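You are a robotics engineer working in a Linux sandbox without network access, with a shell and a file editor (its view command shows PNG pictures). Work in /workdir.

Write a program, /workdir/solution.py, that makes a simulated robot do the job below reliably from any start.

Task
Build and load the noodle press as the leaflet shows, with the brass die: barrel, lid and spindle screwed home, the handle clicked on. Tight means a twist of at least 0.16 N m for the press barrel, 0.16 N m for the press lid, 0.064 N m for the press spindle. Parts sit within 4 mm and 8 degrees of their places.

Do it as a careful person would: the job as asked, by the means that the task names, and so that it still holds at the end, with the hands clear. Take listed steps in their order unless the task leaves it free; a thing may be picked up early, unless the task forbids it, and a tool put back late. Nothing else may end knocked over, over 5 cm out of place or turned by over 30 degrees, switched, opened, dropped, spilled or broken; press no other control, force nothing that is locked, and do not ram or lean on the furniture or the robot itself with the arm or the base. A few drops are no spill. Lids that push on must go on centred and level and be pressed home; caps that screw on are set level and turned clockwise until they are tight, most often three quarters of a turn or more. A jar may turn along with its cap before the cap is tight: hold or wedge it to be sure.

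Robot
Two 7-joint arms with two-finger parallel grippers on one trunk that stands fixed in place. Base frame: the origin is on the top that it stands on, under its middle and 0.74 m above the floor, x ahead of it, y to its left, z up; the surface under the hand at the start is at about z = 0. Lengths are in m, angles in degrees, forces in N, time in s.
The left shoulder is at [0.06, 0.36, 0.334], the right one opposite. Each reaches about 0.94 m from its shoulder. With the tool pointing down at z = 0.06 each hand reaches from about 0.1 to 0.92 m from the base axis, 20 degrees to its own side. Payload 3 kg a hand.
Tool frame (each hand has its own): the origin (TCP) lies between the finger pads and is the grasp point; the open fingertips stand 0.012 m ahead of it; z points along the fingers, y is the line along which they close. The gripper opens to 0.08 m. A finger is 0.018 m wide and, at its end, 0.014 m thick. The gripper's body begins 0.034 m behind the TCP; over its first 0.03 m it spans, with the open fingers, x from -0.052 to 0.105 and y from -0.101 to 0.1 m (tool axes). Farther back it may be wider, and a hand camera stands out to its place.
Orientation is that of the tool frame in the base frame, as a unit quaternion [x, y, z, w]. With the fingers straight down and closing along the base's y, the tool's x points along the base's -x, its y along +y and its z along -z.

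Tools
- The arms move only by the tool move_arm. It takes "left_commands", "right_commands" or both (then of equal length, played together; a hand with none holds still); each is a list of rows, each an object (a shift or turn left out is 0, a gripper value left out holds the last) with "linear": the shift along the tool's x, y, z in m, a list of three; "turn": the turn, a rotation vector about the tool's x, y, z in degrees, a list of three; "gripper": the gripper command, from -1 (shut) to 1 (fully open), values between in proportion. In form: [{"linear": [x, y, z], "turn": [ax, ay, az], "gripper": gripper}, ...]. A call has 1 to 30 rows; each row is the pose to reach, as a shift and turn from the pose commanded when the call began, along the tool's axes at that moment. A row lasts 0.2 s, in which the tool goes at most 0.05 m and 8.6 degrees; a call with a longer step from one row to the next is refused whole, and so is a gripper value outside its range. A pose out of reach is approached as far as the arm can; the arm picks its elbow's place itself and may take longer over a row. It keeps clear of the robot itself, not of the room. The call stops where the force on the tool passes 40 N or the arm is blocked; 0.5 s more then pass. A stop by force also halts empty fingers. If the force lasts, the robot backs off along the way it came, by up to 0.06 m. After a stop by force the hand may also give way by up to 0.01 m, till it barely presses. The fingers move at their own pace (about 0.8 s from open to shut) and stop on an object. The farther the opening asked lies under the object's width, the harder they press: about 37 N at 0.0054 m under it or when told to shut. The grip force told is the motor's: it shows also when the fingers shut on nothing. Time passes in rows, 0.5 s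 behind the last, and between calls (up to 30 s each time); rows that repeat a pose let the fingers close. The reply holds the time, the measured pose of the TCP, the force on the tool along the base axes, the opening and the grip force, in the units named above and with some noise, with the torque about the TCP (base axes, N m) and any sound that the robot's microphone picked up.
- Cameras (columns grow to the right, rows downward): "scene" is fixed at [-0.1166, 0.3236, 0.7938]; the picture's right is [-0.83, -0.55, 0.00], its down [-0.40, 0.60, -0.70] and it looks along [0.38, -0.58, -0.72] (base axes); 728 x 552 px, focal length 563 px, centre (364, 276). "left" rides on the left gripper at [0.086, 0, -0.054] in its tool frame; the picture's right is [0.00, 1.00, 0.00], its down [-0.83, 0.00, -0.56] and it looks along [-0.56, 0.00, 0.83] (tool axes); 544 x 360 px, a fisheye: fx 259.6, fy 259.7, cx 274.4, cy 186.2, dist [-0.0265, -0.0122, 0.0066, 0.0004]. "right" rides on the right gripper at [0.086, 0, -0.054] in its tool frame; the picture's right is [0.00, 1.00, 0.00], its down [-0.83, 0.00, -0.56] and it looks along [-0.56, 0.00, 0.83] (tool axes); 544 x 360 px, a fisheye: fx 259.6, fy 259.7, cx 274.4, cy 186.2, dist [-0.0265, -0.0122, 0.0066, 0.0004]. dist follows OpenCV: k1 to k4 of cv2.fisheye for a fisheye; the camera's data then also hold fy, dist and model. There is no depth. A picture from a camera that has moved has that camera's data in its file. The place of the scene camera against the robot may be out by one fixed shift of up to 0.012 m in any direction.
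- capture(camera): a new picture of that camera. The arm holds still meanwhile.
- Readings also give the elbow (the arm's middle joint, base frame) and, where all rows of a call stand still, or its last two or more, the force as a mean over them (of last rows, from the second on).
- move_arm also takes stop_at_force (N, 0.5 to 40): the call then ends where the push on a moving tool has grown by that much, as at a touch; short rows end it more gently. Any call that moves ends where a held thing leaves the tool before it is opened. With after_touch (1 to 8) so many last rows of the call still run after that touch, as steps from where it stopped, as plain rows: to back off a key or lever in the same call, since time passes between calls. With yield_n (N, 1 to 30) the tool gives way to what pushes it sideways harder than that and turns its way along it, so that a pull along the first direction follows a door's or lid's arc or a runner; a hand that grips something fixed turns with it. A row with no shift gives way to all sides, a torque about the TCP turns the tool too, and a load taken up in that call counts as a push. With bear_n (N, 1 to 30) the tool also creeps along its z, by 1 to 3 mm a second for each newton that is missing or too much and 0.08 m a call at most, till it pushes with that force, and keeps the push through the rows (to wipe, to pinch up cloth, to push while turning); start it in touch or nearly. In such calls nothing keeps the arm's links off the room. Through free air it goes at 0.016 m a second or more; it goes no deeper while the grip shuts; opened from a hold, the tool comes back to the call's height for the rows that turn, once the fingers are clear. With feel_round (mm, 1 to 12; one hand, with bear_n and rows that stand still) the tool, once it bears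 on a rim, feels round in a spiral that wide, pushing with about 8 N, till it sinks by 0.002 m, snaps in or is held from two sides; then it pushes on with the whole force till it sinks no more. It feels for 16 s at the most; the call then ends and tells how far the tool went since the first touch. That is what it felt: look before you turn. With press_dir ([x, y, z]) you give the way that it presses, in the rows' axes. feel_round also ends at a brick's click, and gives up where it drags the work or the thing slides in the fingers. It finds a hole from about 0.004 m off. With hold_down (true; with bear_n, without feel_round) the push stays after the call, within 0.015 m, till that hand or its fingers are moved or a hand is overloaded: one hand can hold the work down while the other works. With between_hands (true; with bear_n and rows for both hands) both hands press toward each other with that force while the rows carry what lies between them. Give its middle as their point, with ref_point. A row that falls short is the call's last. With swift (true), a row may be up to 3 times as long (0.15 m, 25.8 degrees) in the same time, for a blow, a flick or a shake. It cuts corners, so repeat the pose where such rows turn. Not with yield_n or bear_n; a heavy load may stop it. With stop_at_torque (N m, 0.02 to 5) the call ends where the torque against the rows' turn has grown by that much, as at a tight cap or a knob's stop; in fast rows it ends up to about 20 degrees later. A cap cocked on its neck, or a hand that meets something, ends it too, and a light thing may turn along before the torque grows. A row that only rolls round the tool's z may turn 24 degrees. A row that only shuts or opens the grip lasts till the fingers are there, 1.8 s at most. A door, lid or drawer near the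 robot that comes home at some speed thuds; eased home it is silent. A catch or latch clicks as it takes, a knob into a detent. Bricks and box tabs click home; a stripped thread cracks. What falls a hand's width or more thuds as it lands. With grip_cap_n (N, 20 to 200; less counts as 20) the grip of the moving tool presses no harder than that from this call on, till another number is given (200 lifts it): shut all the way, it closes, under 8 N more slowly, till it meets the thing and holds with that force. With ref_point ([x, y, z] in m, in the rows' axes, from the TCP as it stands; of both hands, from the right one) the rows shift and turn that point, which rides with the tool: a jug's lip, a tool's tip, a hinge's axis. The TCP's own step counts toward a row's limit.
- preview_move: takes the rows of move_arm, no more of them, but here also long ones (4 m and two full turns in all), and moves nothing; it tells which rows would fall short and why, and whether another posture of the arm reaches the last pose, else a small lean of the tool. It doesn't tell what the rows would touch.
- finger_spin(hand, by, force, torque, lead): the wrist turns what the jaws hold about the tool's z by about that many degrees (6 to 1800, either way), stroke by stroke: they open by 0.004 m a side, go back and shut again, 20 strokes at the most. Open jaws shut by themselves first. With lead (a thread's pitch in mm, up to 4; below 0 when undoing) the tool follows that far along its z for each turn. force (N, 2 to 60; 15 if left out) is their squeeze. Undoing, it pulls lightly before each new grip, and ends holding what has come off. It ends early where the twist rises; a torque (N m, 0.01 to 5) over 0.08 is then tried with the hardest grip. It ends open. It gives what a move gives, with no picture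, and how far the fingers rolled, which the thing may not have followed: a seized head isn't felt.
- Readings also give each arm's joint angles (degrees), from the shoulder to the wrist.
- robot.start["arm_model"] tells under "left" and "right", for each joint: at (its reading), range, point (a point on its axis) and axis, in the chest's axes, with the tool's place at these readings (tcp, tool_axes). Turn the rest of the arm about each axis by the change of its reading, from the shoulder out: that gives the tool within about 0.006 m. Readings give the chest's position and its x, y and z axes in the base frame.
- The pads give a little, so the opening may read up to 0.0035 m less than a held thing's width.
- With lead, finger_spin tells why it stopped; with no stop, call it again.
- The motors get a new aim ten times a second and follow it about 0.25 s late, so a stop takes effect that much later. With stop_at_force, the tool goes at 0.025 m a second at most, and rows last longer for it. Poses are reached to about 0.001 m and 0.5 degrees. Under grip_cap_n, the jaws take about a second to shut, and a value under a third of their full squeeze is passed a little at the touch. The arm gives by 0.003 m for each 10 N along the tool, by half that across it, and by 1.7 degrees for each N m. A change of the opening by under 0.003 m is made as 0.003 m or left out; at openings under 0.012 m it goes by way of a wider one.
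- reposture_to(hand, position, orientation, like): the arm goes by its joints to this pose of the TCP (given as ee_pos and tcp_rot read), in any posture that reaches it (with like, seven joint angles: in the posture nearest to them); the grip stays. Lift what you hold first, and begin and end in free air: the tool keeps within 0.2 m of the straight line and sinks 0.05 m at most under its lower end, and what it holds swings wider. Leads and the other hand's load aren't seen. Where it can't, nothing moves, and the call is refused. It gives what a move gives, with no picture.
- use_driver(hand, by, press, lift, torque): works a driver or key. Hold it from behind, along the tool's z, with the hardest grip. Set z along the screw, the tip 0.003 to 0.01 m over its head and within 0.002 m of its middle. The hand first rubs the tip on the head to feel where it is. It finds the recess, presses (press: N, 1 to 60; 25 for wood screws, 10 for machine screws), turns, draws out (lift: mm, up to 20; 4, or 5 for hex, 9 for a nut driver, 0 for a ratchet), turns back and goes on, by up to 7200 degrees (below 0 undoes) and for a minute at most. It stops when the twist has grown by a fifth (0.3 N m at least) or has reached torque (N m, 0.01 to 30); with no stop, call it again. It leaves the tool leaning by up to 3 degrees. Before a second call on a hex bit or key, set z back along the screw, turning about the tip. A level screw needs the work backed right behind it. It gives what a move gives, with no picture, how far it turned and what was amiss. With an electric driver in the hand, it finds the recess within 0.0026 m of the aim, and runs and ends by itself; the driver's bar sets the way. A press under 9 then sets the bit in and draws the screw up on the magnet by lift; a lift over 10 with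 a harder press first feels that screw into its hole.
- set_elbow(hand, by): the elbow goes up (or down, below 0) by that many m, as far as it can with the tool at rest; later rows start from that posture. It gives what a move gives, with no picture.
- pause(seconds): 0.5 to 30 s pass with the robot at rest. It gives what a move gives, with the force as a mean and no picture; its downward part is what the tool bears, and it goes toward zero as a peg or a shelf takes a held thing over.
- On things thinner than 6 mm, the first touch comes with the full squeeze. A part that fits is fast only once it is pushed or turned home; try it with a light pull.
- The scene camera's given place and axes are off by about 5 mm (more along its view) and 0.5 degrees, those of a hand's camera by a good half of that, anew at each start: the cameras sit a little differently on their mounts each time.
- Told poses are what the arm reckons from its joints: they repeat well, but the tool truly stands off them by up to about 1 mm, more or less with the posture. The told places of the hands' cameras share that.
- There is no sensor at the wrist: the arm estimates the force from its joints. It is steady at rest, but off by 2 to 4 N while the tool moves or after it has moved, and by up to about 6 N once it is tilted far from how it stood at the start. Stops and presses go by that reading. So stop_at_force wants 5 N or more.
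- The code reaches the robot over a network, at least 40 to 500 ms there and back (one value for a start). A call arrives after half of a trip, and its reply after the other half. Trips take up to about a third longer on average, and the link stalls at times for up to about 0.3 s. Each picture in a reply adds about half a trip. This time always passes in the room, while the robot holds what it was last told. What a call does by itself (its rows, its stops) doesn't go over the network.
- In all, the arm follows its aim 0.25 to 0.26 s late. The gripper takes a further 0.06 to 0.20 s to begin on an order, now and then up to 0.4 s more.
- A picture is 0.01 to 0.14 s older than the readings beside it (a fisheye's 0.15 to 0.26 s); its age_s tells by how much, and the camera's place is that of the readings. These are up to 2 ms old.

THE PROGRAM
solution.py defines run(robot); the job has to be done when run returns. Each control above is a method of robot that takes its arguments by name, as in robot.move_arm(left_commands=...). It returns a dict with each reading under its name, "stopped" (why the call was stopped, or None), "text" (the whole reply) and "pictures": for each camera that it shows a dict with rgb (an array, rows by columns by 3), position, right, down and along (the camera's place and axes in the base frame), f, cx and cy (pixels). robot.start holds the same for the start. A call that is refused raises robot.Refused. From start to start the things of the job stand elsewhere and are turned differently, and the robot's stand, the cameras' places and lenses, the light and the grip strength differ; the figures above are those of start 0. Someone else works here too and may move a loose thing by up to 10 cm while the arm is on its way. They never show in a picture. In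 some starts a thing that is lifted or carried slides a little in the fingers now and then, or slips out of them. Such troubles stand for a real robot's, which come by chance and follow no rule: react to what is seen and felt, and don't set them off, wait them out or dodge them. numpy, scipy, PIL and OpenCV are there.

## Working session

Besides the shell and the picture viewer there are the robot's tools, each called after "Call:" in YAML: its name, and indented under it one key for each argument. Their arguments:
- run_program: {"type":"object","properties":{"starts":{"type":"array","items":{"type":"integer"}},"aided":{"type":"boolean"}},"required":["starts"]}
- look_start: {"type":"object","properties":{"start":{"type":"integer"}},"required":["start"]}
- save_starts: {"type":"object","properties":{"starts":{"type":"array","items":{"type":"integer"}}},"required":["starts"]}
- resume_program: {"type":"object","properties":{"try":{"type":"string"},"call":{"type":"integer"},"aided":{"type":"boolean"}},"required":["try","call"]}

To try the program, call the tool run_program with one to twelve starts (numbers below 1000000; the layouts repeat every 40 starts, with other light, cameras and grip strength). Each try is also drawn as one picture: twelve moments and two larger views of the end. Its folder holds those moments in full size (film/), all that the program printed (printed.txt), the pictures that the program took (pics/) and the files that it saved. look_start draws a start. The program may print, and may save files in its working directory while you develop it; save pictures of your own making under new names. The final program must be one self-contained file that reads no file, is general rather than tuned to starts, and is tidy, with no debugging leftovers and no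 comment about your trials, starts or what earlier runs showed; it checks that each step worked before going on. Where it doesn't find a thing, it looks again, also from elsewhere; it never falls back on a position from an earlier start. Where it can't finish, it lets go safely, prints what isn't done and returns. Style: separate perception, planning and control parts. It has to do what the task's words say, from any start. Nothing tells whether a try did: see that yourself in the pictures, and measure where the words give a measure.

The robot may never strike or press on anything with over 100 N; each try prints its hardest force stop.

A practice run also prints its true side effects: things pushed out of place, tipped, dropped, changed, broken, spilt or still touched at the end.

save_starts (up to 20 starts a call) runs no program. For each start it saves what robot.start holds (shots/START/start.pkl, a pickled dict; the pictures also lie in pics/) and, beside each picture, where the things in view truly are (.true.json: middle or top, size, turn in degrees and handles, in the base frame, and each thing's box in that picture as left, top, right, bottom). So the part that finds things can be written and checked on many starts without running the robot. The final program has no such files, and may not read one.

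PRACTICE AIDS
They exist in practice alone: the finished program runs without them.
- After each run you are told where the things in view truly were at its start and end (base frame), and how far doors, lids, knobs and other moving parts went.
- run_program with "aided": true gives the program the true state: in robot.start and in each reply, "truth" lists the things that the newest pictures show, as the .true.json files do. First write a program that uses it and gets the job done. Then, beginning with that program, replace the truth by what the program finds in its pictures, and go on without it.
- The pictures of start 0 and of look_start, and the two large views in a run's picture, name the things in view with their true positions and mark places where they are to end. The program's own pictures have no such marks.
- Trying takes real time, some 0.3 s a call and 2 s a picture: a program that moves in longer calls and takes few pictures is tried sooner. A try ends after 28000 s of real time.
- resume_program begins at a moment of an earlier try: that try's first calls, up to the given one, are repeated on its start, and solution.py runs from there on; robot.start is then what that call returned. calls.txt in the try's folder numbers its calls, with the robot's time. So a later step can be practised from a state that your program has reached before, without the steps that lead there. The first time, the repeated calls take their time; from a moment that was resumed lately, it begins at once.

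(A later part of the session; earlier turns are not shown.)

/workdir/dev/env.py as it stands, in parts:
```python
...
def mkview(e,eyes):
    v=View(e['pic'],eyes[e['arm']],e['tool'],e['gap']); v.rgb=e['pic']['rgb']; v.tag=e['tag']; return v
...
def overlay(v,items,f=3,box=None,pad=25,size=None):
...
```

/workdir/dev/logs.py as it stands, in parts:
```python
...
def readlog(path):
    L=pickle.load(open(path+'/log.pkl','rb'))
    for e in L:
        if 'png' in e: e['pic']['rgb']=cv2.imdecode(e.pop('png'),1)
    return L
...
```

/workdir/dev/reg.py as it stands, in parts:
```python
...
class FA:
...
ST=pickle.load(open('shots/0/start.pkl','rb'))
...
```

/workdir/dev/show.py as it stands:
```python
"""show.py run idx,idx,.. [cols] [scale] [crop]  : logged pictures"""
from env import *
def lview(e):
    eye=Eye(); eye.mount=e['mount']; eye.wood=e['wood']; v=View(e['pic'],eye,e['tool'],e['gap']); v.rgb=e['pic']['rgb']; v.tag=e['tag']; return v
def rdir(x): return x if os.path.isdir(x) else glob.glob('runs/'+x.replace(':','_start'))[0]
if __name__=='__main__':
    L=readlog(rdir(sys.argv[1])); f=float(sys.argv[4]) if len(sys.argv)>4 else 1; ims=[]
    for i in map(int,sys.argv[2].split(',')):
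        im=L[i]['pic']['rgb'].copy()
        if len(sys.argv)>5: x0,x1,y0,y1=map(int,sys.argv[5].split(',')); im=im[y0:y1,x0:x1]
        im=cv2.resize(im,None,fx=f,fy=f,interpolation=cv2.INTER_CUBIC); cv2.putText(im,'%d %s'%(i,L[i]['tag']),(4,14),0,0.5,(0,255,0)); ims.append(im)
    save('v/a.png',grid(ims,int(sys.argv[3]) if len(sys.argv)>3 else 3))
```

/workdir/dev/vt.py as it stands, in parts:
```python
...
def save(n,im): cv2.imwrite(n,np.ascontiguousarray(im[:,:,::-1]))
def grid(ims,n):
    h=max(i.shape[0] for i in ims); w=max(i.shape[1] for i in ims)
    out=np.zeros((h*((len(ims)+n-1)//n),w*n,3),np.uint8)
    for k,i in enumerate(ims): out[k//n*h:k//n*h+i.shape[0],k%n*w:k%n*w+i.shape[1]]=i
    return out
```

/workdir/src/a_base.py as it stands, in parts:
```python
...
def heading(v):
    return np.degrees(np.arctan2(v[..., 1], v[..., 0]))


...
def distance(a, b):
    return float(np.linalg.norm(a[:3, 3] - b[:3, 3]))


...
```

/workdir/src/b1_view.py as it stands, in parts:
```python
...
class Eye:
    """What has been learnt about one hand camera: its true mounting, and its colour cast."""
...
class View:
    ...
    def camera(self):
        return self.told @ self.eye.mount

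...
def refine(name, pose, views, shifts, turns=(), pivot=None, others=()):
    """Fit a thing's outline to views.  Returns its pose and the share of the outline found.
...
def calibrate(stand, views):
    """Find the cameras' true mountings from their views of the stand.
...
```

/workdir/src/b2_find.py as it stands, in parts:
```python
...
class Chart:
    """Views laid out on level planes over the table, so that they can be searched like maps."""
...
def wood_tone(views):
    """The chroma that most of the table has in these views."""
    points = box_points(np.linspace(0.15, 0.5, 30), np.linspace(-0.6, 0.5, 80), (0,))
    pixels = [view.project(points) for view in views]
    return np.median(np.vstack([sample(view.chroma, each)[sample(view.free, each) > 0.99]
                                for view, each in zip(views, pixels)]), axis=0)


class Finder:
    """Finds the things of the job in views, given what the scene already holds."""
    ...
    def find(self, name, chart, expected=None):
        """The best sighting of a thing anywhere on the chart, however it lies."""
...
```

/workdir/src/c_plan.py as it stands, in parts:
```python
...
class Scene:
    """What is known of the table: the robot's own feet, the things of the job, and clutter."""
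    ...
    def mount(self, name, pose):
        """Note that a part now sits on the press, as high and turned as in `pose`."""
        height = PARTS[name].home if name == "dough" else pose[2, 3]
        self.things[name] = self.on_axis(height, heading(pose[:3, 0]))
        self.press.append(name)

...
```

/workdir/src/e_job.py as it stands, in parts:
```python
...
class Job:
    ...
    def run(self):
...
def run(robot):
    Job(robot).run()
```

```bash
cd /workdir && cat src/d_control.py
```

```text
# =============================================================================================
# Control
# =============================================================================================

class Link:
    """The robot, with its latest readings."""

    def __init__(self, robot):
        self.robot = robot
        self.readings = dict(robot.start)

    def call(self, tool, **arguments):
        try:
            reply = getattr(self.robot, tool)(**arguments)
        except self.robot.Refused as refusal:
            raise Trouble(f"{tool} was refused: {refusal}") from None
        if "left_ee_pos" in reply:
            self.readings = reply
        return reply


def eased(steps):
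    """Fractions of a way that takes `steps` full steps, with shorter ones at both ends."""
    count = int(np.ceil(steps)) + 2
    speeds = np.minimum(1.0, (np.minimum(np.arange(count), np.arange(count)[::-1]) + 1) / 3)
    return np.cumsum(speeds) / speeds.sum()


def straight_path(start, goal, step=0.04, turn_step=7.5):
    swing = Rotation.from_matrix(start[:3, :3].T @ goal[:3, :3]).as_rotvec(degrees=True)
    steps = max(distance(start, goal) / step, np.linalg.norm(swing) / turn_step)
    return [frame((1 - t) * start[:3, 3] + t * goal[:3, 3], start[:3, :3] @ turn(swing, t))
            for t in eased(steps)]


class Arm:
    """One arm with its hand and camera.  Keeps track of the pose that it was last told to hold."""

    ROWS_PER_CALL = 30
    PARKED = np.array([0.0, -30.0, -90.0, 110.0, -30.0, 70.0, -45.0])
    SOFT_SQUEEZE = 3.5
    SOFT_STIFFNESS = 1200.0

    def __init__(self, link, name):
        self.link, self.name = link, name
        self.kinematics = Kinematics(link.robot.start, name)
        self.side = self.kinematics.side
        self.eye = Eye()
        self.grasp = None
        self.aim = self.pose
        self.parked = False

    def reading(self, key):
        return self.link.readings[f"{self.name}_{key}"]

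    @property
    def pose(self):
        return frame(self.reading("ee_pos"), Rotation.from_quat(self.reading("tcp_rot")).as_matrix())

    @property
    def joints(self):
        return np.array(self.reading("joint angles"))

    @property
    def gap(self):
        return self.reading("finger_gap")

    @property
    def holding(self):
        return self.gap > 0.008 and self.reading("finger_force") > 0.7

    def check_hold(self):
        if self.grasp and not self.holding:
            raise Trouble(f"the {self.grasp.name} slipped out of the fingers")

    def rows(self, poses):
        steps = np.linalg.inv(self.aim) @ np.asarray(poses)
        turns = Rotation.from_matrix(steps[:, :3, :3]).as_rotvec(degrees=True)
        return [{"linear": step[:3, 3].tolist(), "turn": rotation.tolist()}
                for step, rotation in zip(steps, turns)]

    def send(self, rows, **options):
        return self.link.call("move_arm", **{f"{self.name}_commands": rows}, **options)

    def reaches(self, poses):
        """Whether the robot itself expects to get along these poses."""
        picks = np.unique(np.linspace(0, len(poses) - 1, self.ROWS_PER_CALL).round().astype(int))
        rows = self.rows(np.asarray(poses)[picks])
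        return "fall short" not in self.link.call(
            "preview_move", **{f"{self.name}_commands": rows})["text"]

    def follow(self, poses, **options):
        """Go along the poses, one a row.  Returns why the arm stopped early, or None."""
        while len(poses):
            batch, poses = poses[:self.ROWS_PER_CALL], poses[self.ROWS_PER_CALL:]
            reply = self.send(self.rows(batch), **options)
            stopped, self.aim = reply["stopped"], np.array(batch[-1])
            if "out of reach" in reply["text"] and not alike(self.aim, self.pose, 0.003, 2):
                stopped = stopped or "the arm fell short"
            if stopped:
                self.aim = self.pose
            self.check_hold()
            if stopped and "left the tool" in stopped:
                nearest = np.argmin([distance(pose, self.aim) + angle_between(pose, self.aim) / 200
                                     for pose in batch])
                poses = [*batch[nearest:], *poses]
            elif stopped:
                return stopped
        return None

    def glide(self, poses):
        """Go along the poses through free air, and come to rest."""
        stopped = self.follow([*poses, poses[-1]])
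        if stopped:
            raise Trouble(f"the {self.name} arm did not get through: {stopped}")

    def move(self, goal, step=0.04):
        self.glide(straight_path(self.aim, goal, step))

    def move_exactly(self, goal):
        for _ in range(3):
            self.move(goal, 0.02)
            if alike(goal, self.pose, 0.0007, 0.7):
                return
            self.aim = self.pose

    def rise(self, height):
        self.move(shifted(self.aim, height * UP), 0.02)

    def back_off(self, height):
        """Rise by up to this height.  Returns whether the arm got there."""
        return not self.follow(straight_path(self.aim, shifted(self.aim, height * UP), 0.02))

    def feel(self, height, force, step=0.001):
        """Go up or down to this height, unless the force grows first.  Returns whether it did."""
        start, way = self.aim, height - self.aim[2, 3]
        shares = np.linspace(0, 1, int(abs(way) / step) + 2)[1:]
        stopped = self.follow([shifted(start, share * way * UP) for share in (*shares, 1)],
                              stop_at_force=force)
        if stopped and "row's line" in stopped:
            self.aim = shifted(start, (self.pose[2, 3] - start[2, 3]) * UP)
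        return bool(stopped)

    def descend(self, goal):
        """Come straight down to a pose from just above, with the fingers open."""
        self.move_exactly(shifted(goal, 0.045 * UP))
        if self.feel(goal[2, 3], 12, step=0.005):
            raise Trouble(f"the {self.name} hand met something on its way down")
        self.move_exactly(goal)

    def reposture(self, joints):
        goal = self.kinematics.tools([joints])[0]
        self.link.call("reposture_to", hand=self.name, position=goal[:3, 3].tolist(),
                       orientation=Rotation.from_matrix(goal[:3, :3]).as_quat().tolist(),
                       like=joints.tolist())
        self.aim = self.pose
        self.check_hold()

    def swing(self, first, last):
        """The tool's poses as the arm swings from one posture to another, gently at both ends."""
        tools = self.kinematics.tools(np.linspace(first, last, 12))
        steps = 11 * max(max(distance(a, b) / 0.045, angle_between(a, b) / 7.5)
                         for a, b in zip(tools, tools[1:]))
        return self.kinematics.tools(first + np.append(0, eased(steps))[:, None] * (last - first))

    def open_to(self, opening):
        self.grasp = None
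        self.send([{"gripper": float(np.clip(opening / 0.04 - 1, -1, 1))}])

    def grip(self, width):
        self.open_to(0.0)
        return self.holding and abs(self.gap - width) < 0.0045

    def grip_softly(self, width):
        """Close by steps on something that dents, until it is held with a few newtons."""
        opening = width + 0.002
        for _ in range(7):
            if abs(self.gap - opening) < 0.003:
                self.open_to(opening + 0.006)
            self.open_to(opening)
            self.link.call("pause", seconds=0.5)
            squeeze = self.reading("finger_force")
            if squeeze > 0.6 * self.SOFT_SQUEEZE or self.gap < width - 0.009:
                break
            opening = self.gap - (self.SOFT_SQUEEZE - squeeze) / self.SOFT_STIFFNESS - 0.0003
        return self.holding

    def orbit(self, point, degrees, force):
        """Turn clockwise about the vertical through a point, pushing down all the while."""
        down = -self.aim[2, :3]
        rows = [{"turn": (angle * down).tolist()} for angle in np.linspace(0, degrees, 30)[1:]]
        self.send(rows, ref_point=apply(np.linalg.inv(self.aim), point).tolist(),
                  bear_n=force, press_dir=down.tolist())
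        self.aim = self.pose
        self.check_hold()

    def wipe(self, shift, force):
        """Shift the tool sideways, pushing down all the while."""
        rows = self.rows([shifted(self.aim, share * shift) for share in eased(20)])
        self.send(rows, bear_n=force, press_dir=(-self.aim[2, :3]).tolist())
        self.aim = self.pose

    def spin(self, degrees, pitch, torque):
        """Screw what is between the fingers.  Returns whether it went tight."""
        self.grasp = None
        reply = self.link.call("finger_spin", hand=self.name, by=round(degrees), force=20,
                               lead=pitch, torque=torque)
        self.aim = self.pose
        return "torque asked for" in (reply["stopped"] or "")

    def view(self):
        picture = self.link.call("capture", camera=self.name)["pictures"][self.name]
        return View(picture, self.eye, self.pose, self.gap)


class Mover:
    """Takes one hand at a time along planned routes, with the other arm folded out of the way."""

    SAFE_HEIGHT = 0.3

    def __init__(self, planner, arms):
        self.planner, self.arms = planner, arms

    @property
    def ready_first(self):
        """The arms, the one that is already out first."""
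        return sorted(self.arms, key=lambda arm: arm.parked)

    @staticmethod
    def home(arm):
        return frame((0.42, 0.44 * arm.side, 0.36), hand_axes(0))

    def travel(self, arm, goal):
        for other in self.arms:
            if other is not arm:
                self.park(other)
        if arm.parked:
            arm.reposture(arm.kinematics.solve(self.home(arm)[None])[0][0])
            arm.parked = False
        self.drive(arm, goal)

    def drive(self, arm, goal):
        points, without = hand_points(arm.gap), ()
        if arm.grasp:
            without = (arm.grasp.name,)
            points = np.vstack([points, apply(arm.grasp.in_hand, surface_of(arm.grasp.name))])
        if not alike(arm.aim, goal, 0.015, 10):
            across = arm.swing(*self.planner.route(arm, goal, points, without))
            way = [*straight_path(arm.aim, across[0]), *across[1:], *straight_path(across[-1], goal)]
            if arm.reaches(way):
                arm.glide(way)
                return
            self.climb(arm)
            first, last = self.planner.route(arm, goal, points, without, self.SAFE_HEIGHT)
            arm.move(arm.kinematics.tools([first])[0])
            arm.reposture(last)
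        arm.move(goal)

    def climb(self, arm):
        """Rise clear of everything on the table, slanting toward home if the arm must."""
        above = shifted(arm.aim, max(self.SAFE_HEIGHT - arm.aim[2, 3], 0) * UP)
        if not arm.back_off(above[2, 3] - arm.aim[2, 3]):
            arm.move(shifted(above, 0.1 * unit((self.home(arm) - above)[:3, 3])))

    def park(self, arm):
        if not arm.parked:
            self.drive(arm, self.home(arm))
            arm.reposture(arm.PARKED)
            arm.parked = True
```

```bash
cd /workdir && cat src/e_job.py
```

```text
# =============================================================================================
# The job
# =============================================================================================

class Lookout:
    """Takes the cameras where they are needed, and keeps the scene up to date."""

    LEAST_SCORE = 0.07
    LOOKALIKES = {"die": 0.43, "lid": 0.15, "spindle": 0.22}
    SWEEPS = ((0.35, 0), (0.45, 40), (0.38, -40))

    def __init__(self, scene, planner, mover):
        self.scene, self.planner, self.mover = scene, planner, mover
        self.finder = Finder(scene)

    def view_from(self, arm, pose):
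        self.mover.travel(arm, pose)
        return arm.view()

    def accept(self, name, sighting):
        """Note a sighting if it is good enough; until the clutter is charted, that means better
        than anything that merely looks like the thing."""
        good = sighting.score > max(self.LEAST_SCORE,
                                    0 if self.scene.clutter else self.LOOKALIKES.get(name, 0))
        if good:
            self.scene.things[name] = sighting.pose
        return good

    def spot(self, name, chart, expected=None):
        """Look for a part on a chart, and for what it stands in.  Returns whether it was found."""
        if name in CARRIERS:
            carrier = CARRIERS[name][0]
            self.accept(carrier, self.finder.find(carrier, chart, self.scene.things.get(carrier)))
        return self.accept(name, self.finder.find(name, chart, expected))

    def sweep(self, ahead, swing):
        """Views of the whole table, half of them by each hand."""
        views = []
        for arm in self.mover.ready_first:
            own = [self.view_from(arm, frame((ahead, arm.side * y, 0.36),
                                             hand_axes((swing - 90) * arm.side, -21)))
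                   for y in (-0.04, 0.14, 0.32, 0.5)]
            arm.eye.wood = wood_tone(own)
            views += own
        return views

    def survey(self):
        """Find everything on the table, and learn how each camera sits on its hand."""
        views = []
        for sweep in self.SWEEPS:
            views += self.sweep(*sweep)
            chart = Chart(views)
            if all([self.accept(name, self.finder.find(name, chart))
                    for name in KINDS if name not in self.scene.things]):
                break
        if "stand" not in self.scene.things:
            raise Trouble("the stand is not to be seen")
        self.scene.clutter = Clutter(chart, self.scene.fixed + self.scene.cones(KINDS))
        self.calibrate()
        for name, pose in list(self.scene.things.items()):
            if name != "stand":
                self.accept(name, self.finder.settle(name, pose, views))

    def calibrate(self):
        neck, views = apply(self.scene.things["stand"], 0.06 * UP), []
        for arm in self.mover.ready_first:
            for swing, reach in ((-90, 0.155), (0, 0.155), (0, 0.22), (90, 0.155), (45, 0.29)):
                pose = self.planner.viewpoint(arm, neck, reach, swing - 90 * arm.side)
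                if pose is not None:
                    views.append(self.view_from(arm, pose))
        self.scene.things["stand"], support = calibrate(self.scene.things["stand"], views)
        if support < 0.3:
            raise Trouble("the cameras can't make out the stand")

    def views_of(self, place, reach, lean):
        """Views of a place from two sides, by the hand that is already out if it can."""
        for arm in self.mover.ready_first:
            poses = [self.planner.viewpoint(arm, place, reach, swing - 60 * arm.side, lean, 45)
                     for swing in (-50, 50)]
            if all(pose is not None for pose in poses):
                return [self.view_from(arm, pose) for pose in poses]
        return []

    def search(self, name, near=None):
        """Find a part that is not where it was thought to be, first nearby and then everywhere."""
        views = [] if near is None else self.views_of((*near[:2], 0.0), 0.35, -20)
        if views and self.spot(name, Chart(views, near, (0.2, 0.2))):
            return
        if near is not None and self.search_press(name):
            return
        for sweep in self.SWEEPS:
            views += self.sweep(*sweep)
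            if self.spot(name, Chart(views)):
                return
        raise Trouble(f"the {name} is not to be seen")

    def search_press(self, name):
        """Look for a part on the press, in its place or caught on the rim."""
        part = PARTS[name]
        poses = [self.scene.on_axis(height, HANDLE_YAW) for height in (part.home, part.rim)]
        views = self.views_of(middle_of(name, poses[1]), 0.2, 0)
        if not views:
            return False
        best = max((self.finder.on_press(name, pose, views) for pose in poses),
                   key=lambda sighting: sighting.score)
        if name == "dough" and best.score < 0.2 and self.finder.loaded(views[0]):
            best = Sighting(poses[0], 1.0)
        if best.score < 0.2:
            return False
        self.scene.things[name] = best.pose
        if best.pose[2, 3] < (part.rim + part.seat) / 2 + 0.001:
            self.scene.mount(name, best.pose)
        return True

    def confirm(self, arm, name):
        """Look closely for a part where it was last seen.  Returns whether it is around there."""
        pose = self.scene.things[name]
        return self.spot(name, Chart([arm.view()], middle_of(name, pose), (0.12, 0.12)), pose)

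    def at_home(self, arm, name):
        """Whether the hand's camera shows a part all the way down in its place on the press."""
        if name == "dough":
            return self.finder.loaded(arm.view())
        home = self.scene.on_axis(PARTS[name].home, heading(self.scene.things[name][:3, 0]))
        sighting = self.finder.on_press(name, home, [arm.view()])
        return (sighting.support > 0.25 and distance(sighting.pose, home) < 0.003
                and tilt_of(sighting.pose) < 4.5)


class Handler:
    """Picks parts up, carries them and sets them down."""

    OFFSETS = [np.zeros(3)] + [radius * level(angle) for radius in (0.0018, 0.0036)
                               for angle in (0, 180, 60, 240, 120, 300)]

    def __init__(self, scene, planner, mover, lookout):
        self.scene, self.planner, self.mover, self.lookout = scene, planner, mover, lookout
        self.finder = lookout.finder

    def bring(self, name):
        """Take a part to its place on the press, by way of the table if it has to be regripped."""
        for _ in range(5):
            transfer = self.take(name)
            arm, goal = transfer.grasp.arm, transfer.goal
            if transfer.to_press:
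                self.set_in(arm, goal)
                return
            self.lay_down(arm, goal)
            self.lookout.search(name, goal[:3, 3])
        raise Trouble(f"the {name} could not be turned upright")

    def take(self, name):
        """Look closely at a part and pick it up.  Returns the transfer that this begins."""
        if name not in self.scene.things:
            self.lookout.search(name)
        for _ in range(6):
            transfer = self.planner.transfer(name)
            if transfer is None:
                self.drag(name)
                continue
            if self.approach(transfer.grasp):
                self.close_on(transfer.grasp)
                return transfer
        raise Trouble(f"the {name} keeps turning up elsewhere")

    def approach(self, grasp):
        """Hover over a part and look again.  Returns whether the grasp, slightly corrected, still
        holds good."""
        arm, name, planned = grasp.arm, grasp.name, grasp.tool
        self.planner.failures.append(planned)
        self.mover.travel(arm, shifted(planned, Planner.HOVER * UP))
        if not self.lookout.confirm(arm, name):
            self.lookout.search(name, self.scene.things[name][:3, 3])
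            return False
        grasp.tool = self.scene.things[name] @ np.linalg.inv(grasp.in_hand)
        if not alike(grasp.tool, planned, 0.005, 6):
            self.planner.failures.pop()
            return False
        return arm.reaches([grasp.tool, shifted(grasp.tool, (Planner.HOVER + 0.02) * UP)])

    def drag(self, name):
        """Draw a part that the fingers can't get around out into the open."""
        arm, tool, shift = self.planner.drag(name)
        self.mover.travel(arm, shifted(tool, Planner.HOVER * UP))
        arm.open_to(Planner.DRAG_OPENING)
        arm.move(shifted(tool, 0.012 * UP), 0.02)
        if arm.feel(tool[2, 3] - 0.012, 5):
            arm.wipe(shift, 4)
        arm.rise(Planner.HOVER)
        self.lookout.search(name, tool[:3, 3] + shift)

    def close_on(self, grasp):
        """Go down around a part, grip it, see that it sits between the fingers, and lift it."""
        arm, name, pose = grasp.arm, grasp.name, self.scene.things[grasp.name]
        arm.open_to(grasp.opening)
        arm.descend(grasp.tool)
        if not (arm.grip_softly if name == "dough" else arm.grip)(PARTS[name].width):
            raise Trouble(f"the fingers did not get hold of the {name}")
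        closing = grasp.tool[:3, 1]
        pose = shifted(pose, (arm.pose - grasp.tool)[:3, 3] @ closing * closing)
        grasp.view = arm.view()
        if name != "dough":
            sighting = self.finder.gripped(name, pose, grasp.view)
            if sighting.support < 0.15 or distance(sighting.pose, pose) > 0.0045:
                raise Trouble(f"the {name} does not sit between the fingers as it should")
        grasp.in_hand, arm.grasp = np.linalg.inv(arm.pose) @ pose, grasp
        arm.rise(0.04)

    def carry(self, arm, goal):
        """Take the held part to a pose.  Returns how it sits in the fingers there."""
        grasp = arm.grasp
        self.mover.travel(arm, goal @ np.linalg.inv(grasp.in_hand))
        return self.seating(arm)

    def seating(self, arm):
        """The held part's pose in the tool's frame, allowing for how it has slid since the grip."""
        grasp, view = arm.grasp, arm.view()
        slide = self.finder.slide(grasp.name, grasp.in_hand, grasp.view, view)
        slid = slide.support > 0.12 and not alike(slide.pose, np.eye(4), 0.0008, 1.5)
        in_hand = slide.pose @ grasp.in_hand if slid else grasp.in_hand
        if grasp.name == "spindle":
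            hanging = self.finder.hanging("spindle", arm.pose @ in_hand, view)
            if hanging.support > 0.25:
                return np.linalg.inv(arm.pose) @ hanging.pose
        return in_hand

    def lay_down(self, arm, goal):
        grasp = arm.grasp
        tool = goal @ np.linalg.inv(self.carry(arm, shifted(goal, 0.04 * UP)))
        arm.move(shifted(tool, 0.01 * UP), 0.01)
        arm.feel(tool[2, 3] - (0 if grasp.name == "dough" else 0.001), 6)
        arm.open_to(grasp.opening)
        arm.rise(Planner.HOVER)

    def set_in(self, arm, goal):
        """Lower the held part into its place, feeling for it if it catches on the rim."""
        name, part = arm.grasp.name, PARTS[arm.grasp.name]
        depth = part.rim - part.seat
        beyond = 0 if name in ("dough", "piston") else 0.004
        in_hand = self.carry(arm, shifted(goal, (depth + 0.02) * UP))
        for offset in self.OFFSETS:
            seated = shifted(goal, offset) @ np.linalg.inv(in_hand)
            above = shifted(seated, (depth + 0.004) * UP)
            arm.move_exactly(above)
            arm.feel(seated[2, 3] - beyond, part.push)
            if name == "spindle":
                entered = self.start_thread(arm, above, in_hand)
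            else:
                entered = arm.pose[2, 3] - seated[2, 3] < min(depth - 0.001, 0.006)
            if entered:
                self.scene.mount(name, goal)
                arm.open_to(part.width + 0.012)
                arm.rise(0.05)
                return
            arm.move(shifted(above, 0.012 * UP), 0.01)
            in_hand = self.seating(arm)
        raise Trouble(f"the {name} does not go into its place")

    def start_thread(self, arm, above, in_hand):
        """Turn the spindle by hand, and try with a light pull whether its thread has caught."""
        arm.orbit((arm.pose @ in_hand)[:3, 3], STARTING_TURN, 5)
        low = arm.aim
        if arm.feel(low[2, 3] + 0.006, 7):
            arm.move(low)
            return True
        arm.rise(0.01)
        self.mover.travel(arm, shifted(above, 0.012 * UP))
        return False

    def let_go(self, arm):
        """Put back whatever the hand holds, and lift it clear."""
        if arm.grasp and arm.holding:
            arm.back_off(0.02)
            self.lay_down(arm, self.scene.things[arm.grasp.name])
        else:
            arm.open_to(arm.gap + 0.012)
            arm.back_off(np.clip(0.36 - arm.aim[2, 3], 0, Planner.HOVER))


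class Job:
    """Builds the press, part by part, and checks every step."""

    ATTEMPTS = 9

    def __init__(self, robot):
        self.link = Link(robot)
        self.arms = [Arm(self.link, name) for name in ("left", "right")]
        self.scene = Scene([arm.kinematics.shoulder for arm in self.arms])
        self.planner = Planner(self.scene, self.arms)
        self.mover = Mover(self.planner, self.arms)
        self.lookout = Lookout(self.scene, self.planner, self.mover)
        self.handler = Handler(self.scene, self.planner, self.mover, self.lookout)

    def run(self):
        missing = list(PARTS)
        try:
            for arm in self.arms:
                arm.open_to(0.08)
                arm.rise(max(0.36 - arm.aim[2, 3], 0))
            self.lookout.survey()
            while missing:
                self.fit(missing[0])
                del missing[0]
        except Trouble as trouble:
            print(f"Stopped, as {trouble}.")
        self.withdraw()
        print(f"Not fitted: {', '.join(missing)}." if missing else "The press is built and loaded.")

    def withdraw(self):
        for arm in self.arms:
            try:
                if not arm.parked:
                    self.handler.let_go(arm)
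                    self.mover.park(arm)
            except Trouble as trouble:
                print(f"The {arm.name} arm stays where it is, as {trouble}.")

    def fit(self, name):
        for attempt in range(self.ATTEMPTS):
            try:
                if attempt:
                    self.recover(name)
                if name not in self.scene.press:
                    self.handler.bring(name)
                self.secure(name)
                return
            except Trouble as trouble:
                print(f"Trying again, as {trouble}.")
        raise Trouble(f"the {name} could not be fitted")

    def recover(self, name):
        """Free the hand, and find out where the part is now."""
        arm = self.mover.ready_first[0]
        near = self.scene.things[name][:3, 3] if arm.grasp and arm.holding else arm.pose[:3, 3]
        if not arm.parked:
            self.handler.let_go(arm)
        if name in self.scene.press:
            self.scene.press.remove(name)
            if self.lookout.search_press(name):
                return
        self.lookout.search(name, near)

    def secure(self, name):
        """Make a part that has been set in fast, and see that it is home."""
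        if PARTS[name].pitch:
            self.screw_home(name)
        elif name == "handle":
            self.click_on()
        if not self.lookout.at_home(self.look_down_on(name), name):
            if PARTS[name].pitch:
                self.unscrew(name)
            elif name in ("die", "piston"):
                self.tamp(name)
            raise Trouble(f"the {name} is not all the way home")
        self.scene.things[name][2, 3] = PARTS[name].home

    def look_down_on(self, name):
        """An arm whose camera is over a part on the press."""
        arm = self.mover.ready_first[0]
        if np.linalg.norm((arm.aim - self.scene.things[name])[:2, 3]) > 0.01 or tilt_of(arm.aim) < 140:
            arm, tool = self.planner.from_above(name, self.mover.ready_first)
            self.mover.travel(arm, shifted(tool, 0.05 * UP))
        return arm

    def reach_around(self, name):
        """Put a hand's open fingers around a part that sits on the press.  Returns the arm."""
        arm, tool = self.planner.from_above(name, self.mover.ready_first)
        self.mover.travel(arm, shifted(tool, 0.05 * UP))
        arm.open_to(PARTS[name].width + 0.016)
        arm.descend(tool)
        return arm

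    def tamp(self, name):
        """Push a part that sticks in its seat down with the fingertips."""
        part = PARTS[name]
        arm, tool = self.planner.from_above(name, self.mover.ready_first)
        self.mover.travel(arm, shifted(tool, 0.05 * UP))
        arm.open_to(Planner.DRAG_OPENING)
        arm.feel(part.seat + KINDS[name].height + FINGERTIP - 0.003 * (name == "die"), part.push)
        arm.rise(0.03)
        arm.open_to(part.width + 0.012)

    def screw_home(self, name):
        part, arm = PARTS[name], self.reach_around(name)
        for _ in range(2):
            tight = arm.spin(1.25 * part.thread, part.pitch, part.torque)
            if tight:
                break
        arm.rise(0.05)
        if not tight:
            raise Trouble(f"the {name} does not get tight")

    def unscrew(self, name):
        """Back a part off that has jammed on its thread, and leave it level on its seat."""
        part, arm = PARTS[name], self.reach_around(name)
        arm.spin(-part.thread, -part.pitch, 2 * part.torque)
        arm.feel(arm.aim[2, 3] - 0.006, part.push)
        arm.open_to(part.width + 0.016)
        arm.rise(0.05)

    def click_on(self):
        """Turn the handle crosswise, press it down, and try it with a light pull."""
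        part, pose = PARTS["handle"], self.scene.things["handle"]
        arm = self.reach_around("handle")
        if not arm.grip(part.width):
            raise Trouble("the fingers did not get hold of the handle")
        swing = wrap(HANDLE_YAW - heading(pose[:3, 0]), 180)
        arm.move(frame(arm.aim[:3, 3], turn(UP, swing) @ arm.aim[:3, :3]))
        pose[:3, :3] = turn(UP, HANDLE_YAW)
        start = arm.aim
        arm.feel(start[2, 3] - 0.02, 32)
        pressed = shifted(start, (arm.pose[2, 3] - start[2, 3]) * UP)
        arm.move(pressed)
        fast = arm.feel(pressed[2, 3] + 0.006, 7)
        arm.move(pressed)
        arm.open_to(part.width + 0.016)
        arm.rise(0.05)
        if not fast:
            raise Trouble("the handle did not click on")


def run(robot):
    Job(robot).run()
```

```bash
cd /workdir && cat dev/trace.py dev/reg.py dev/env.py dev/ed.py dev/tr.sh; ls runs* tries* 2>/dev/null | head -50
```

```text
# ---- development trace (not part of the final program) ----
import pickle, time, functools, traceback
_NAMES={'brass vermicelli die':'die','rice dough roll':'dough','press piston':'piston','press barrel':'barrel','press lid':'lid','press spindle':'spindle','press handle':'handle','dough saucer':'saucer','spindle block':'block'}
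_LOG=[]; _TRUE={}; _OUT=open('trace.txt','w'); _J={}
def _t(*a):
    print('%6.1f'%(_J['job'].link.readings['time_s'] if 'job' in _J else 0),*a,file=_OUT,flush=True)
def _r(v,k=1000,n=1): return np.round(np.asarray(v,float)*k,n).tolist()
def _err(name,pose):
    t=_TRUE.get(name)
    if t is None: return '(not in view)'
    return 'err %s tilt %.0f/%s'%(_r(middle_of(name,pose)-t['centre']),tilt_of(pose),t['tilt'])+(' yaw %.0f/%s'%(heading(pose[:3,0]),t['yaw']) if name in('handle','spindle') else '')
_call=Link.call
def _call2(self,tool,**kw):
    q0=self.readings.get(kw.get('hand','')+'_joint angles'); t0=self.readings['time_s']
    try: r=_call(self,tool,**kw)
    except Trouble as e:
        _t('   REFUSED',str(e)[:150],_r(q0 or [],1,0),_r(kw.get('like',[]),1,0),_r(kw.get('position',[]),1,2)); raise
    if tool=='capture':
        _TRUE.clear()
        for t in r.get('truth') or []:
            if t['name'] in _NAMES: _TRUE[_NAMES[t['name']]]=t
        a=next(a for a in _J['job'].arms if a.name==kw['camera']); p=dict(r['pictures'][a.name]); rgb=p.pop('rgb')
        st=[f.name for f in traceback.extract_stack() if f.name in('sweep','calibrate','search','search_press','confirm','close_on','seating','at_home')]
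        _LOG.append(dict(tag=(st[-1] if st else '?')+' '+_J.get('name',''),arm=a.name,pic=p,png=cv2.imencode('.png',rgb)[1],truth=r.get('truth'),tool=a.pose,gap=a.gap,joints=a.joints,
                         mount=a.eye.mount.copy(),wood=a.eye.wood.copy(),things={k:v.copy() for k,v in _J['job'].scene.things.items()},mounted=list(_J['job'].scene.press),in_hand=a.grasp and a.grasp.in_hand.copy(),t=self.readings['time_s']))
    elif (r.get('stopped') and 'as was asked' not in r['stopped']) or r.get('heard') or tool=='finger_spin':
        _t('  ',tool,(r.get('stopped') or '')[:75],r.get('heard') or '',r.get('fingers rolled',''))
    elif tool=='reposture_to': _t('   reposture',kw['hand'],_r(kw['position'],1,2),'from',_r(q0,1,0),'to',_r(kw['like'],1,0),'got',_r(r[kw['hand']+'_joint angles'],1,0),'%.1fs'%(r['time_s']-t0)) if abs(kw['position'][1])<.9 and abs(q0[2]+90)+abs(q0[1]+30)>3 else None
    elif tool=='preview_move' and 'fall short' in r['text']: _t('   preview',r['text'][:330].replace('\n',' '))
    return r
Link.call=_call2
def _wrap(cls,fn,before=None,after=None):
    f=getattr(cls,fn)
    def g(self,*a,**k):
        if before: before(self,*a,**k)
        t0=time.process_time(); r=f(self,*a,**k); _J['cpu']=time.process_time()-t0
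        if after: after(self,r,*a,**k)
        return r
    setattr(cls,fn,g)
_wrap(Job,'fit',lambda s,n:(_J.update(name=n),_t('FIT',n)))
_wrap(Job,'recover',lambda s,n:_t('RECOVER',n,_r(min(s.arms,key=lambda a:a.parked).pose[:3,3],1,3)))
_wrap(Lookout,'accept',None,lambda s,r,n,x:_t(' see',len(_LOG)-1,n,'%.2f'%x.score,r,_err(n,x.pose)) if _J.get('name')==n or not r else None)
_wrap(Lookout,'calibrate',None,lambda s,r:_t(' press',_r(s.scene.things['stand'][:3,3]),*[_r(a.eye.mount[:3,3]) for a in s.mover.arms]))
_wrap(Planner,'transfer',None,lambda s,r,n:_t(' plan',n,'NONE') if r is None else _t(' plan',n,r.grasp.arm.name,'press' if r.to_press else 'table %s tilt %.0f'%(_r(r.goal[:3,3],1,3),tilt_of(r.goal)),'lean %.0f->%.0f'%(180-tilt_of(r.grasp.tool),180-tilt_of(r.goal@np.linalg.inv(r.grasp.in_hand))),'open %.3f cost %.1f cpu %.1f'%(r.grasp.opening,r.grasp.cost,_J['cpu'])))
def _fit(tag):
    def f(s,r,n,pose,v):
        v=v[0] if isinstance(v,list) else v
        d=np.linalg.inv(v.tool)
        _t(' '+tag,len(_LOG)-1,'%.2f/%.2f'%(r.support,r.fill),'moved',_r((d@r.pose-d@pose)[:3,3]),'%.1f deg'%angle_between(pose,r.pose),_err(n,r.pose),'gap %.4f'%v.gap,'(before %s)'%_err(n,pose) if tag=='hanging' else '')
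    return f
for _n in('gripped','hanging','on_press'): _wrap(Finder,_n,None,_fit(_n))
_wrap(Finder,'slide',None,lambda s,r,n,h,a,b:_t(' slide',len(_LOG)-1,'%.2f'%r.support,_r(r.pose[:3,3]),'%.1f deg'%angle_between(r.pose,np.eye(4)),_err(n,b.tool@r.pose@h),'(before %s)'%_err(n,b.tool@h)))
_wrap(Finder,'loaded',None,lambda s,r,v:_t(' loaded',r))
_wrap(Planner,'drag',None,lambda s,r,n:_t(' drag',n,r[0].name,_r(r[1][:3,3]),_r(r[2]),'lean %.0f cpu %.1f'%(180-tilt_of(r[1]),_J['cpu'])))
_wrap(Arm,'wipe',None,lambda s,r,*a:_t('  wipe',_r(s.pose[:3,3]),_r(s.reading('force'),1)))
_wrap(Arm,'feel',None,lambda s,r,h,f,**k:_t('  feel',r,'to %.4f at'%h,_r(s.pose[:3,3]),'part z %.4f'%(s.pose@s.grasp.in_hand)[2,3] if s.grasp else '',_r(s.reading('force'),1)) if r or f!=12 else None)
_wrap(Arm,'grip_softly',None,lambda s,r,w:_t('  soft',s.gap,s.reading('finger_force')))
_wrap(Arm,'orbit',None,lambda s,r,*a:_t('  orbit',_r((s.pose@s.grasp.in_hand)[:3,3]),_r(s.reading('force'),1)))
_wrap(Arm,'spin',None,lambda s,r,*a:_t('  spin',s.name,r,_r(s.pose[:3,3])))
_Tr=Trouble.__init__
Trouble.__init__=lambda s,m:(_Tr(s,m),_t('TROUBLE',m[:140]))[0]
def run(robot):
    _J['job']=Job(robot)
    try: _J['job'].run()
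    finally:
        _t('END'); pickle.dump(_LOG,open('log.pkl','wb'))
"""reg.py part nparts run...: perception regression on logged runs"""
from show import *
class FA:
    def __init__(s,st,n): s.name=n; s.kinematics=Kinematics(st,n); s.side=s.kinematics.side; s.gap=.08; s.parked=False
ST=pickle.load(open('shots/0/start.pkl','rb'))
def tru(e): return {NAMES[t['name']]:t for t in e['truth'] or [] if t['name'] in NAMES}
def err(n,p,T): return np.linalg.norm(middle_of(n,p)-T[n]['centre'])*1000 if n in T else -1
def load(r):
    L=readlog(rdir(r)); eyes={a:Eye() for a in('left','right')}; V=[mkview(e,eyes) for e in L]
    for a in eyes: eyes[a].wood=wood_tone([v for v,e in zip(V[:8],L) if e['arm']==a])
    arms=[FA(ST,n) for n in eyes]; sc=Scene([a.kinematics.shoulder for a in arms]); F=Finder(sc); ch=Chart(V[:8]); T={}
    for e in L[:8]: T.update(tru(e))
    out=''
    for n in KINDS:
        s=F.find(n,ch); sc.things[n]=s.pose; out+=' %s %.2f%s'%(n[:3],s.score,'!%.0f'%err(n,s.pose,T) if err(n,s.pose,T)>6 else '')
    sc.clutter=Clutter(ch,sc.fixed+sc.cones(KINDS))
    st,sup=calibrate(sc.things['stand'],[v for v,e in zip(V,L) if e['tag'].split()[0] in('calibrate','stand')]); sc.things['stand']=st
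    out+=' | stand %s %.2f'%(((st[:3,3]*1000+5)%10-5).round(1),sup)
    return L,V,sc,arms,out
if __name__=='__main__':
  for r in sys.argv[3:][int(sys.argv[1])::int(sys.argv[2])]:
    L,V,sc,arms,out=load(r); F=Finder(sc); print(r,out); out=''; o2=''
    for e,v in zip(L,V):
        if 'things' not in e: continue
        tag,n=(e['tag'].split()+[''])[:2]; T=tru(e); stand=sc.things['stand']; sc.things={**e['things'],'stand':stand}; sc.press=e['mounted']
        if tag=='confirm':
            p=sc.things[n]; ch=Chart([v],middle_of(n,p),(.12,.12))
            if n in CARRIERS:
                c=CARRIERS[n][0]; s=F.find(c,ch,sc.things.get(c)); out+=' (%.2f)'%s.score
                if s.score>.07: sc.things[c]=s.pose
            s=F.find(n,ch,p); out+=' %s %.2f e%.1f'%(n[:3],s.score,err(n,s.pose,T))
        if tag in('at_home','secure') and n!='dough':
            h=sc.on_axis(PARTS[n].home,heading(sc.things[n][:3,0])); s=F.on_press(n,h,[v]); o2+=' %s %.2f z%.1f t%.0f/%s'%(n[:3],s.support,(s.pose-h)[2,3]*1000,tilt_of(s.pose),T[n]['tilt'] if n in T else '?')
    if out: print('   confirm',out); print('   home',o2,flush=True)
import sys,glob,time,pickle,os
sys.path.insert(0,'/workdir/dev')
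from logs import readlog,save,grid
exec(''.join(open(f).read() for f in sorted(glob.glob('/workdir/src/*.py'))))
np.set_printoptions(precision=4,suppress=True,linewidth=170)
RUNS=sorted(glob.glob('runs/026_*')+glob.glob('runs/027_*'))
NAMES={'brass vermicelli die':'die','rice dough roll':'dough','press piston':'piston','press barrel':'barrel','press lid':'lid','press spindle':'spindle','press handle':'handle','dough saucer':'saucer','spindle block':'block','steel ribbon die':'ribbon','leaflet':'leaflet'}
HT=dict(die=.014,dough=.06,piston=.024,barrel=.092,lid=.037,spindle=.1,handle=.023,saucer=.014,block=.03,ribbon=.014,leaflet=.265)
def true_pose(n,t):
    R=turn(UP,t['yaw'])@turn(Y,t['tilt']) if t['tilt']>45 else turn(UP,t['yaw'])
    return frame(np.array(t['centre'])-R[:,2]*HT[n]/2,R)
def truth(es):
    T={}
    for e in es:
        for t in e['truth']:
            if t['name'] in NAMES: T[NAMES[t['name']]]=true_pose(NAMES[t['name']],t)
    if 'ribbon' in T: T['stand']=frame((T['ribbon'][0,3]+.05,T['ribbon'][1,3]-.24,0))
    return T
def mkview(e,eyes):
    v=View(e['pic'],eyes[e['arm']],e['tool'],e['gap']); v.rgb=e['pic']['rgb']; v.tag=e['tag']; return v
def set_wood(eyes,L):
    for a,eye in eyes.items():
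        vs=[mkview(e,eyes) for e in L if e['tag']=='survey' and e['arm']==a]
        G=box_points(np.linspace(.15,.5,30),np.linspace(-.6,.5,80),(0,))
        eye.wood=np.median(np.vstack([sample(v.chroma,v.project(G))[sample(v.free,v.project(G))>.99] for v in vs]),0)
def overlay(v,items,f=3,box=None,pad=25,size=None):
    im=cv2.resize(v.rgb,None,fx=f,fy=f,interpolation=cv2.INTER_CUBIC); allp=[]
    im=np.clip(im*(110/max(np.median(v.rgb),60)),0,255).astype(np.uint8)
    cs,_=cv2.findContours(cv2.resize(v.free,None,fx=f,fy=f).round().astype(np.uint8),cv2.RETR_LIST,cv2.CHAIN_APPROX_NONE); cv2.drawContours(im,cs,-1,(255,0,255),1)
    for j,(n,pose) in enumerate(items):
        E=Edges(v,n,pose,3); allp.append(E.pixels)
        for u,w in E.pixels: cv2.circle(im,(int(round((u+.5)*f-.5)),int(round((w+.5)*f-.5))),1,[(0,255,0),(0,255,255),(255,255,0)][j%3],-1)
    if size:
        c=(allp[0].mean(0) if len(allp[0]) else np.array([272,180]))*f; im=cv2.getRectSubPix(im,(size,size),tuple(map(float,c)))
    cv2.putText(im,v.tag,(3,13),0,.45,(255,255,255))
    return im
def prepared(r):
    L=readlog(r); eyes={a:Eye() for a in('left','right')}; set_wood(eyes,L); T=truth(L[:8]); S={}
    for a in eyes:
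        vs=[mkview(e,eyes) for e in L if e['tag']=='stand' and e['arm']==a]
        if len(vs)>=3: S[a]=calibrate(eyes[a],T['stand'],vs)[0]
    return L,eyes,T,S
def ortho(v,o,u,w,n,res,tick=0.01):
    a=(np.arange(n)-n/2+.5)*res; P=o+a[None,:,None]*u+a[:,None,None]*w
    im=np.clip(sample(v.rgb,v.project(P))*1.5,0,255).astype(np.uint8)
    for k in range(-20,21):
        for j in range(-20,21): cv2.circle(im,(int(n/2+k*tick/res),int(n/2+j*tick/res)),1 if (k or j) else 3,(0,255,255),-1)
    return im
def sub(p,old,new):
    s=open(p).read(); assert old in s,(p,old[:60]); open(p,'w').write(s.replace(old,new,1))
def suball(p,old,new):
    s=open(p).read(); assert old in s,(p,old[:60]); open(p,'w').write(s.replace(old,new))
def between(p,a,b,new):
    s=open(p).read(); i=s.index(a); j=s.index(b,i) if b else len(s); open(p,'w').write(s[:i]+new+s[j:])
A,B1,B2,C,D,E=('/workdir/src/%s.py'%n for n in('a_base','b1_view','b2_find','c_plan','d_control','e_job'))
T='/workdir/dev/trace.py'
#!/bin/sh
# tr.sh 030:1 [from] [to]
cut -c1-${W:-170} /workdir/runs/$(echo $1 | sed 's/:/_start/')/trace.txt | grep -v reposture | awk -v a=${2:-0} -v b=${3:-99999} '$1>=a && $1<=b'
runs:
002_start0
003_start0
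004_start0
005_start0
006_start0
007_start0
008_start0
009_start0
010_start0
011_start10
012_start0
013_start0
014_start0
015_start0
016_start0
017_start0
018_start0
019_start0
020_start0
021_start0
022_start0
023_start0
024_start0
025_start0
026_start1
026_start2
027_start10
027_start11
027_start14
027_start19
027_start3
027_start4
027_start5
027_start6
027_start7
027_start9
028_start0
029_start1
029_start4
030_start0
030_start1
030_start19
030_start3
031_start19
```

```bash
cd /workdir && cat dev/show.py dev/logs.py; cat > dev/c1.py <<'EOF'
"""c1.py run...: calibration details"""
from reg import *
def loadc(r,n=20):
    L=readlog(rdir(r))[:n] if False else [e for e in readlog(rdir(r)) if e['tag'].split()[0] in('sweep','survey','calibrate','stand')][:n]
    eyes={a:Eye() for a in('left','right')}; V=[mkview(e,eyes) for e in L]
    for a in eyes: eyes[a].wood=wood_tone([v for v,e in zip(V[:8],L) if e['arm']==a])
    arms=[FA(ST,n) for n in eyes]; sc=Scene([a.kinematics.shoulder for a in arms]); F=Finder(sc); ch=Chart(V[:8])
    s=F.find('stand',ch)
    return L,V,eyes,s.pose,[v for v,e in zip(V,L) if e['tag'].split()[0] in('calibrate','stand')]
if __name__=='__main__':
  for r in sys.argv[1:]:
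    L,V,eyes,st,CV=loadc(r)
    print(r,'first',st[:3,3],heading(st[:3,0]))
    ims=[]
    for v in CV:
        p,s=refine('stand',st,[v],0.008*v.camera[:3,:3].T); print('  ',((p-st)[:3,3]*1000).round(1),'%.2f'%s,'d %.2f'%distance(v.camera,st))
        ims.append(overlay(v,[('stand',p)],f=2,size=420))
    s2,sup=calibrate(st,CV); print(s2[:3,3],heading(s2[:3,0]),sup,[ (e.mount[:3,3]*1000).round(1) for e in eyes.values()])
    save('v/a.png',grid(ims,5))
EOF
python3 dev/c1.py 030:19
```

```text
"""show.py run idx,idx,.. [cols] [scale] [crop]  : logged pictures"""
from env import *
def lview(e):
    eye=Eye(); eye.mount=e['mount']; eye.wood=e['wood']; v=View(e['pic'],eye,e['tool'],e['gap']); v.rgb=e['pic']['rgb']; v.tag=e['tag']; return v
def rdir(x): return x if os.path.isdir(x) else glob.glob('runs/'+x.replace(':','_start'))[0]
if __name__=='__main__':
    L=readlog(rdir(sys.argv[1])); f=float(sys.argv[4]) if len(sys.argv)>4 else 1; ims=[]
    for i in map(int,sys.argv[2].split(',')):
        im=L[i]['pic']['rgb'].copy()
        if len(sys.argv)>5: x0,x1,y0,y1=map(int,sys.argv[5].split(',')); im=im[y0:y1,x0:x1]
        im=cv2.resize(im,None,fx=f,fy=f,interpolation=cv2.INTER_CUBIC); cv2.putText(im,'%d %s'%(i,L[i]['tag']),(4,14),0,0.5,(0,255,0)); ims.append(im)
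    save('v/a.png',grid(ims,int(sys.argv[3]) if len(sys.argv)>3 else 3))
import pickle,cv2,numpy as np,sys
sys.path.insert(0,'/workdir/dev')
from vt import *
def readlog(path):
    L=pickle.load(open(path+'/log.pkl','rb'))
    for e in L:
        if 'png' in e: e['pic']['rgb']=cv2.imdecode(e.pop('png'),1)
    return L
def sheet(L,n=4,f=1.0,name='v/a.png'):
    ims=[]
    for e in L:
        im=e['pic']['rgb'].copy(); cv2.putText(im,e['tag'],(4,14),0,0.5,(0,255,0)); ims.append(cv2.resize(im,None,fx=f,fy=f,interpolation=cv2.INTER_AREA if f<1 else cv2.INTER_CUBIC))
    save(name,grid(ims,n))
if __name__=='__main__':
    L=readlog(sys.argv[1]); sheet([e for e in L if any(k in e['tag'] for k in sys.argv[2].split(','))],int(sys.argv[3]),float(sys.argv[4]))
030:19 first [0.2616 0.1883 0.    ] -0.12068869787837595
   [ 1.   3.5 -2.3] 0.75 d 0.21
   [-3.6  3.8 -2.6] 0.74 d 0.21
   [-3.2  3.4 -2.8] 0.82 d 0.27
   [-3.8 -1.  -2.1] 0.78 d 0.21
   [-3.6  1.6 -2.6] 0.83 d 0.34
   [-2.6  1.  -3.6] 0.63 d 0.20
   [ 1.2  0.2 -4.9] 0.84 d 0.21
   [-2.6  0.4 -4.2] 0.63 d 0.26
   [ 1.8  1.9 -4.7] 0.82 d 0.21
   [ 0.7  1.  -5.1] 0.82 d 0.35
[ 0.2605  0.1898 -0.0054] -0.01968376645380921 0.7257606815487186 [array([-1.6, -2.9, -0.3]), array([-2.9, -4.3,  1.3])]
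```

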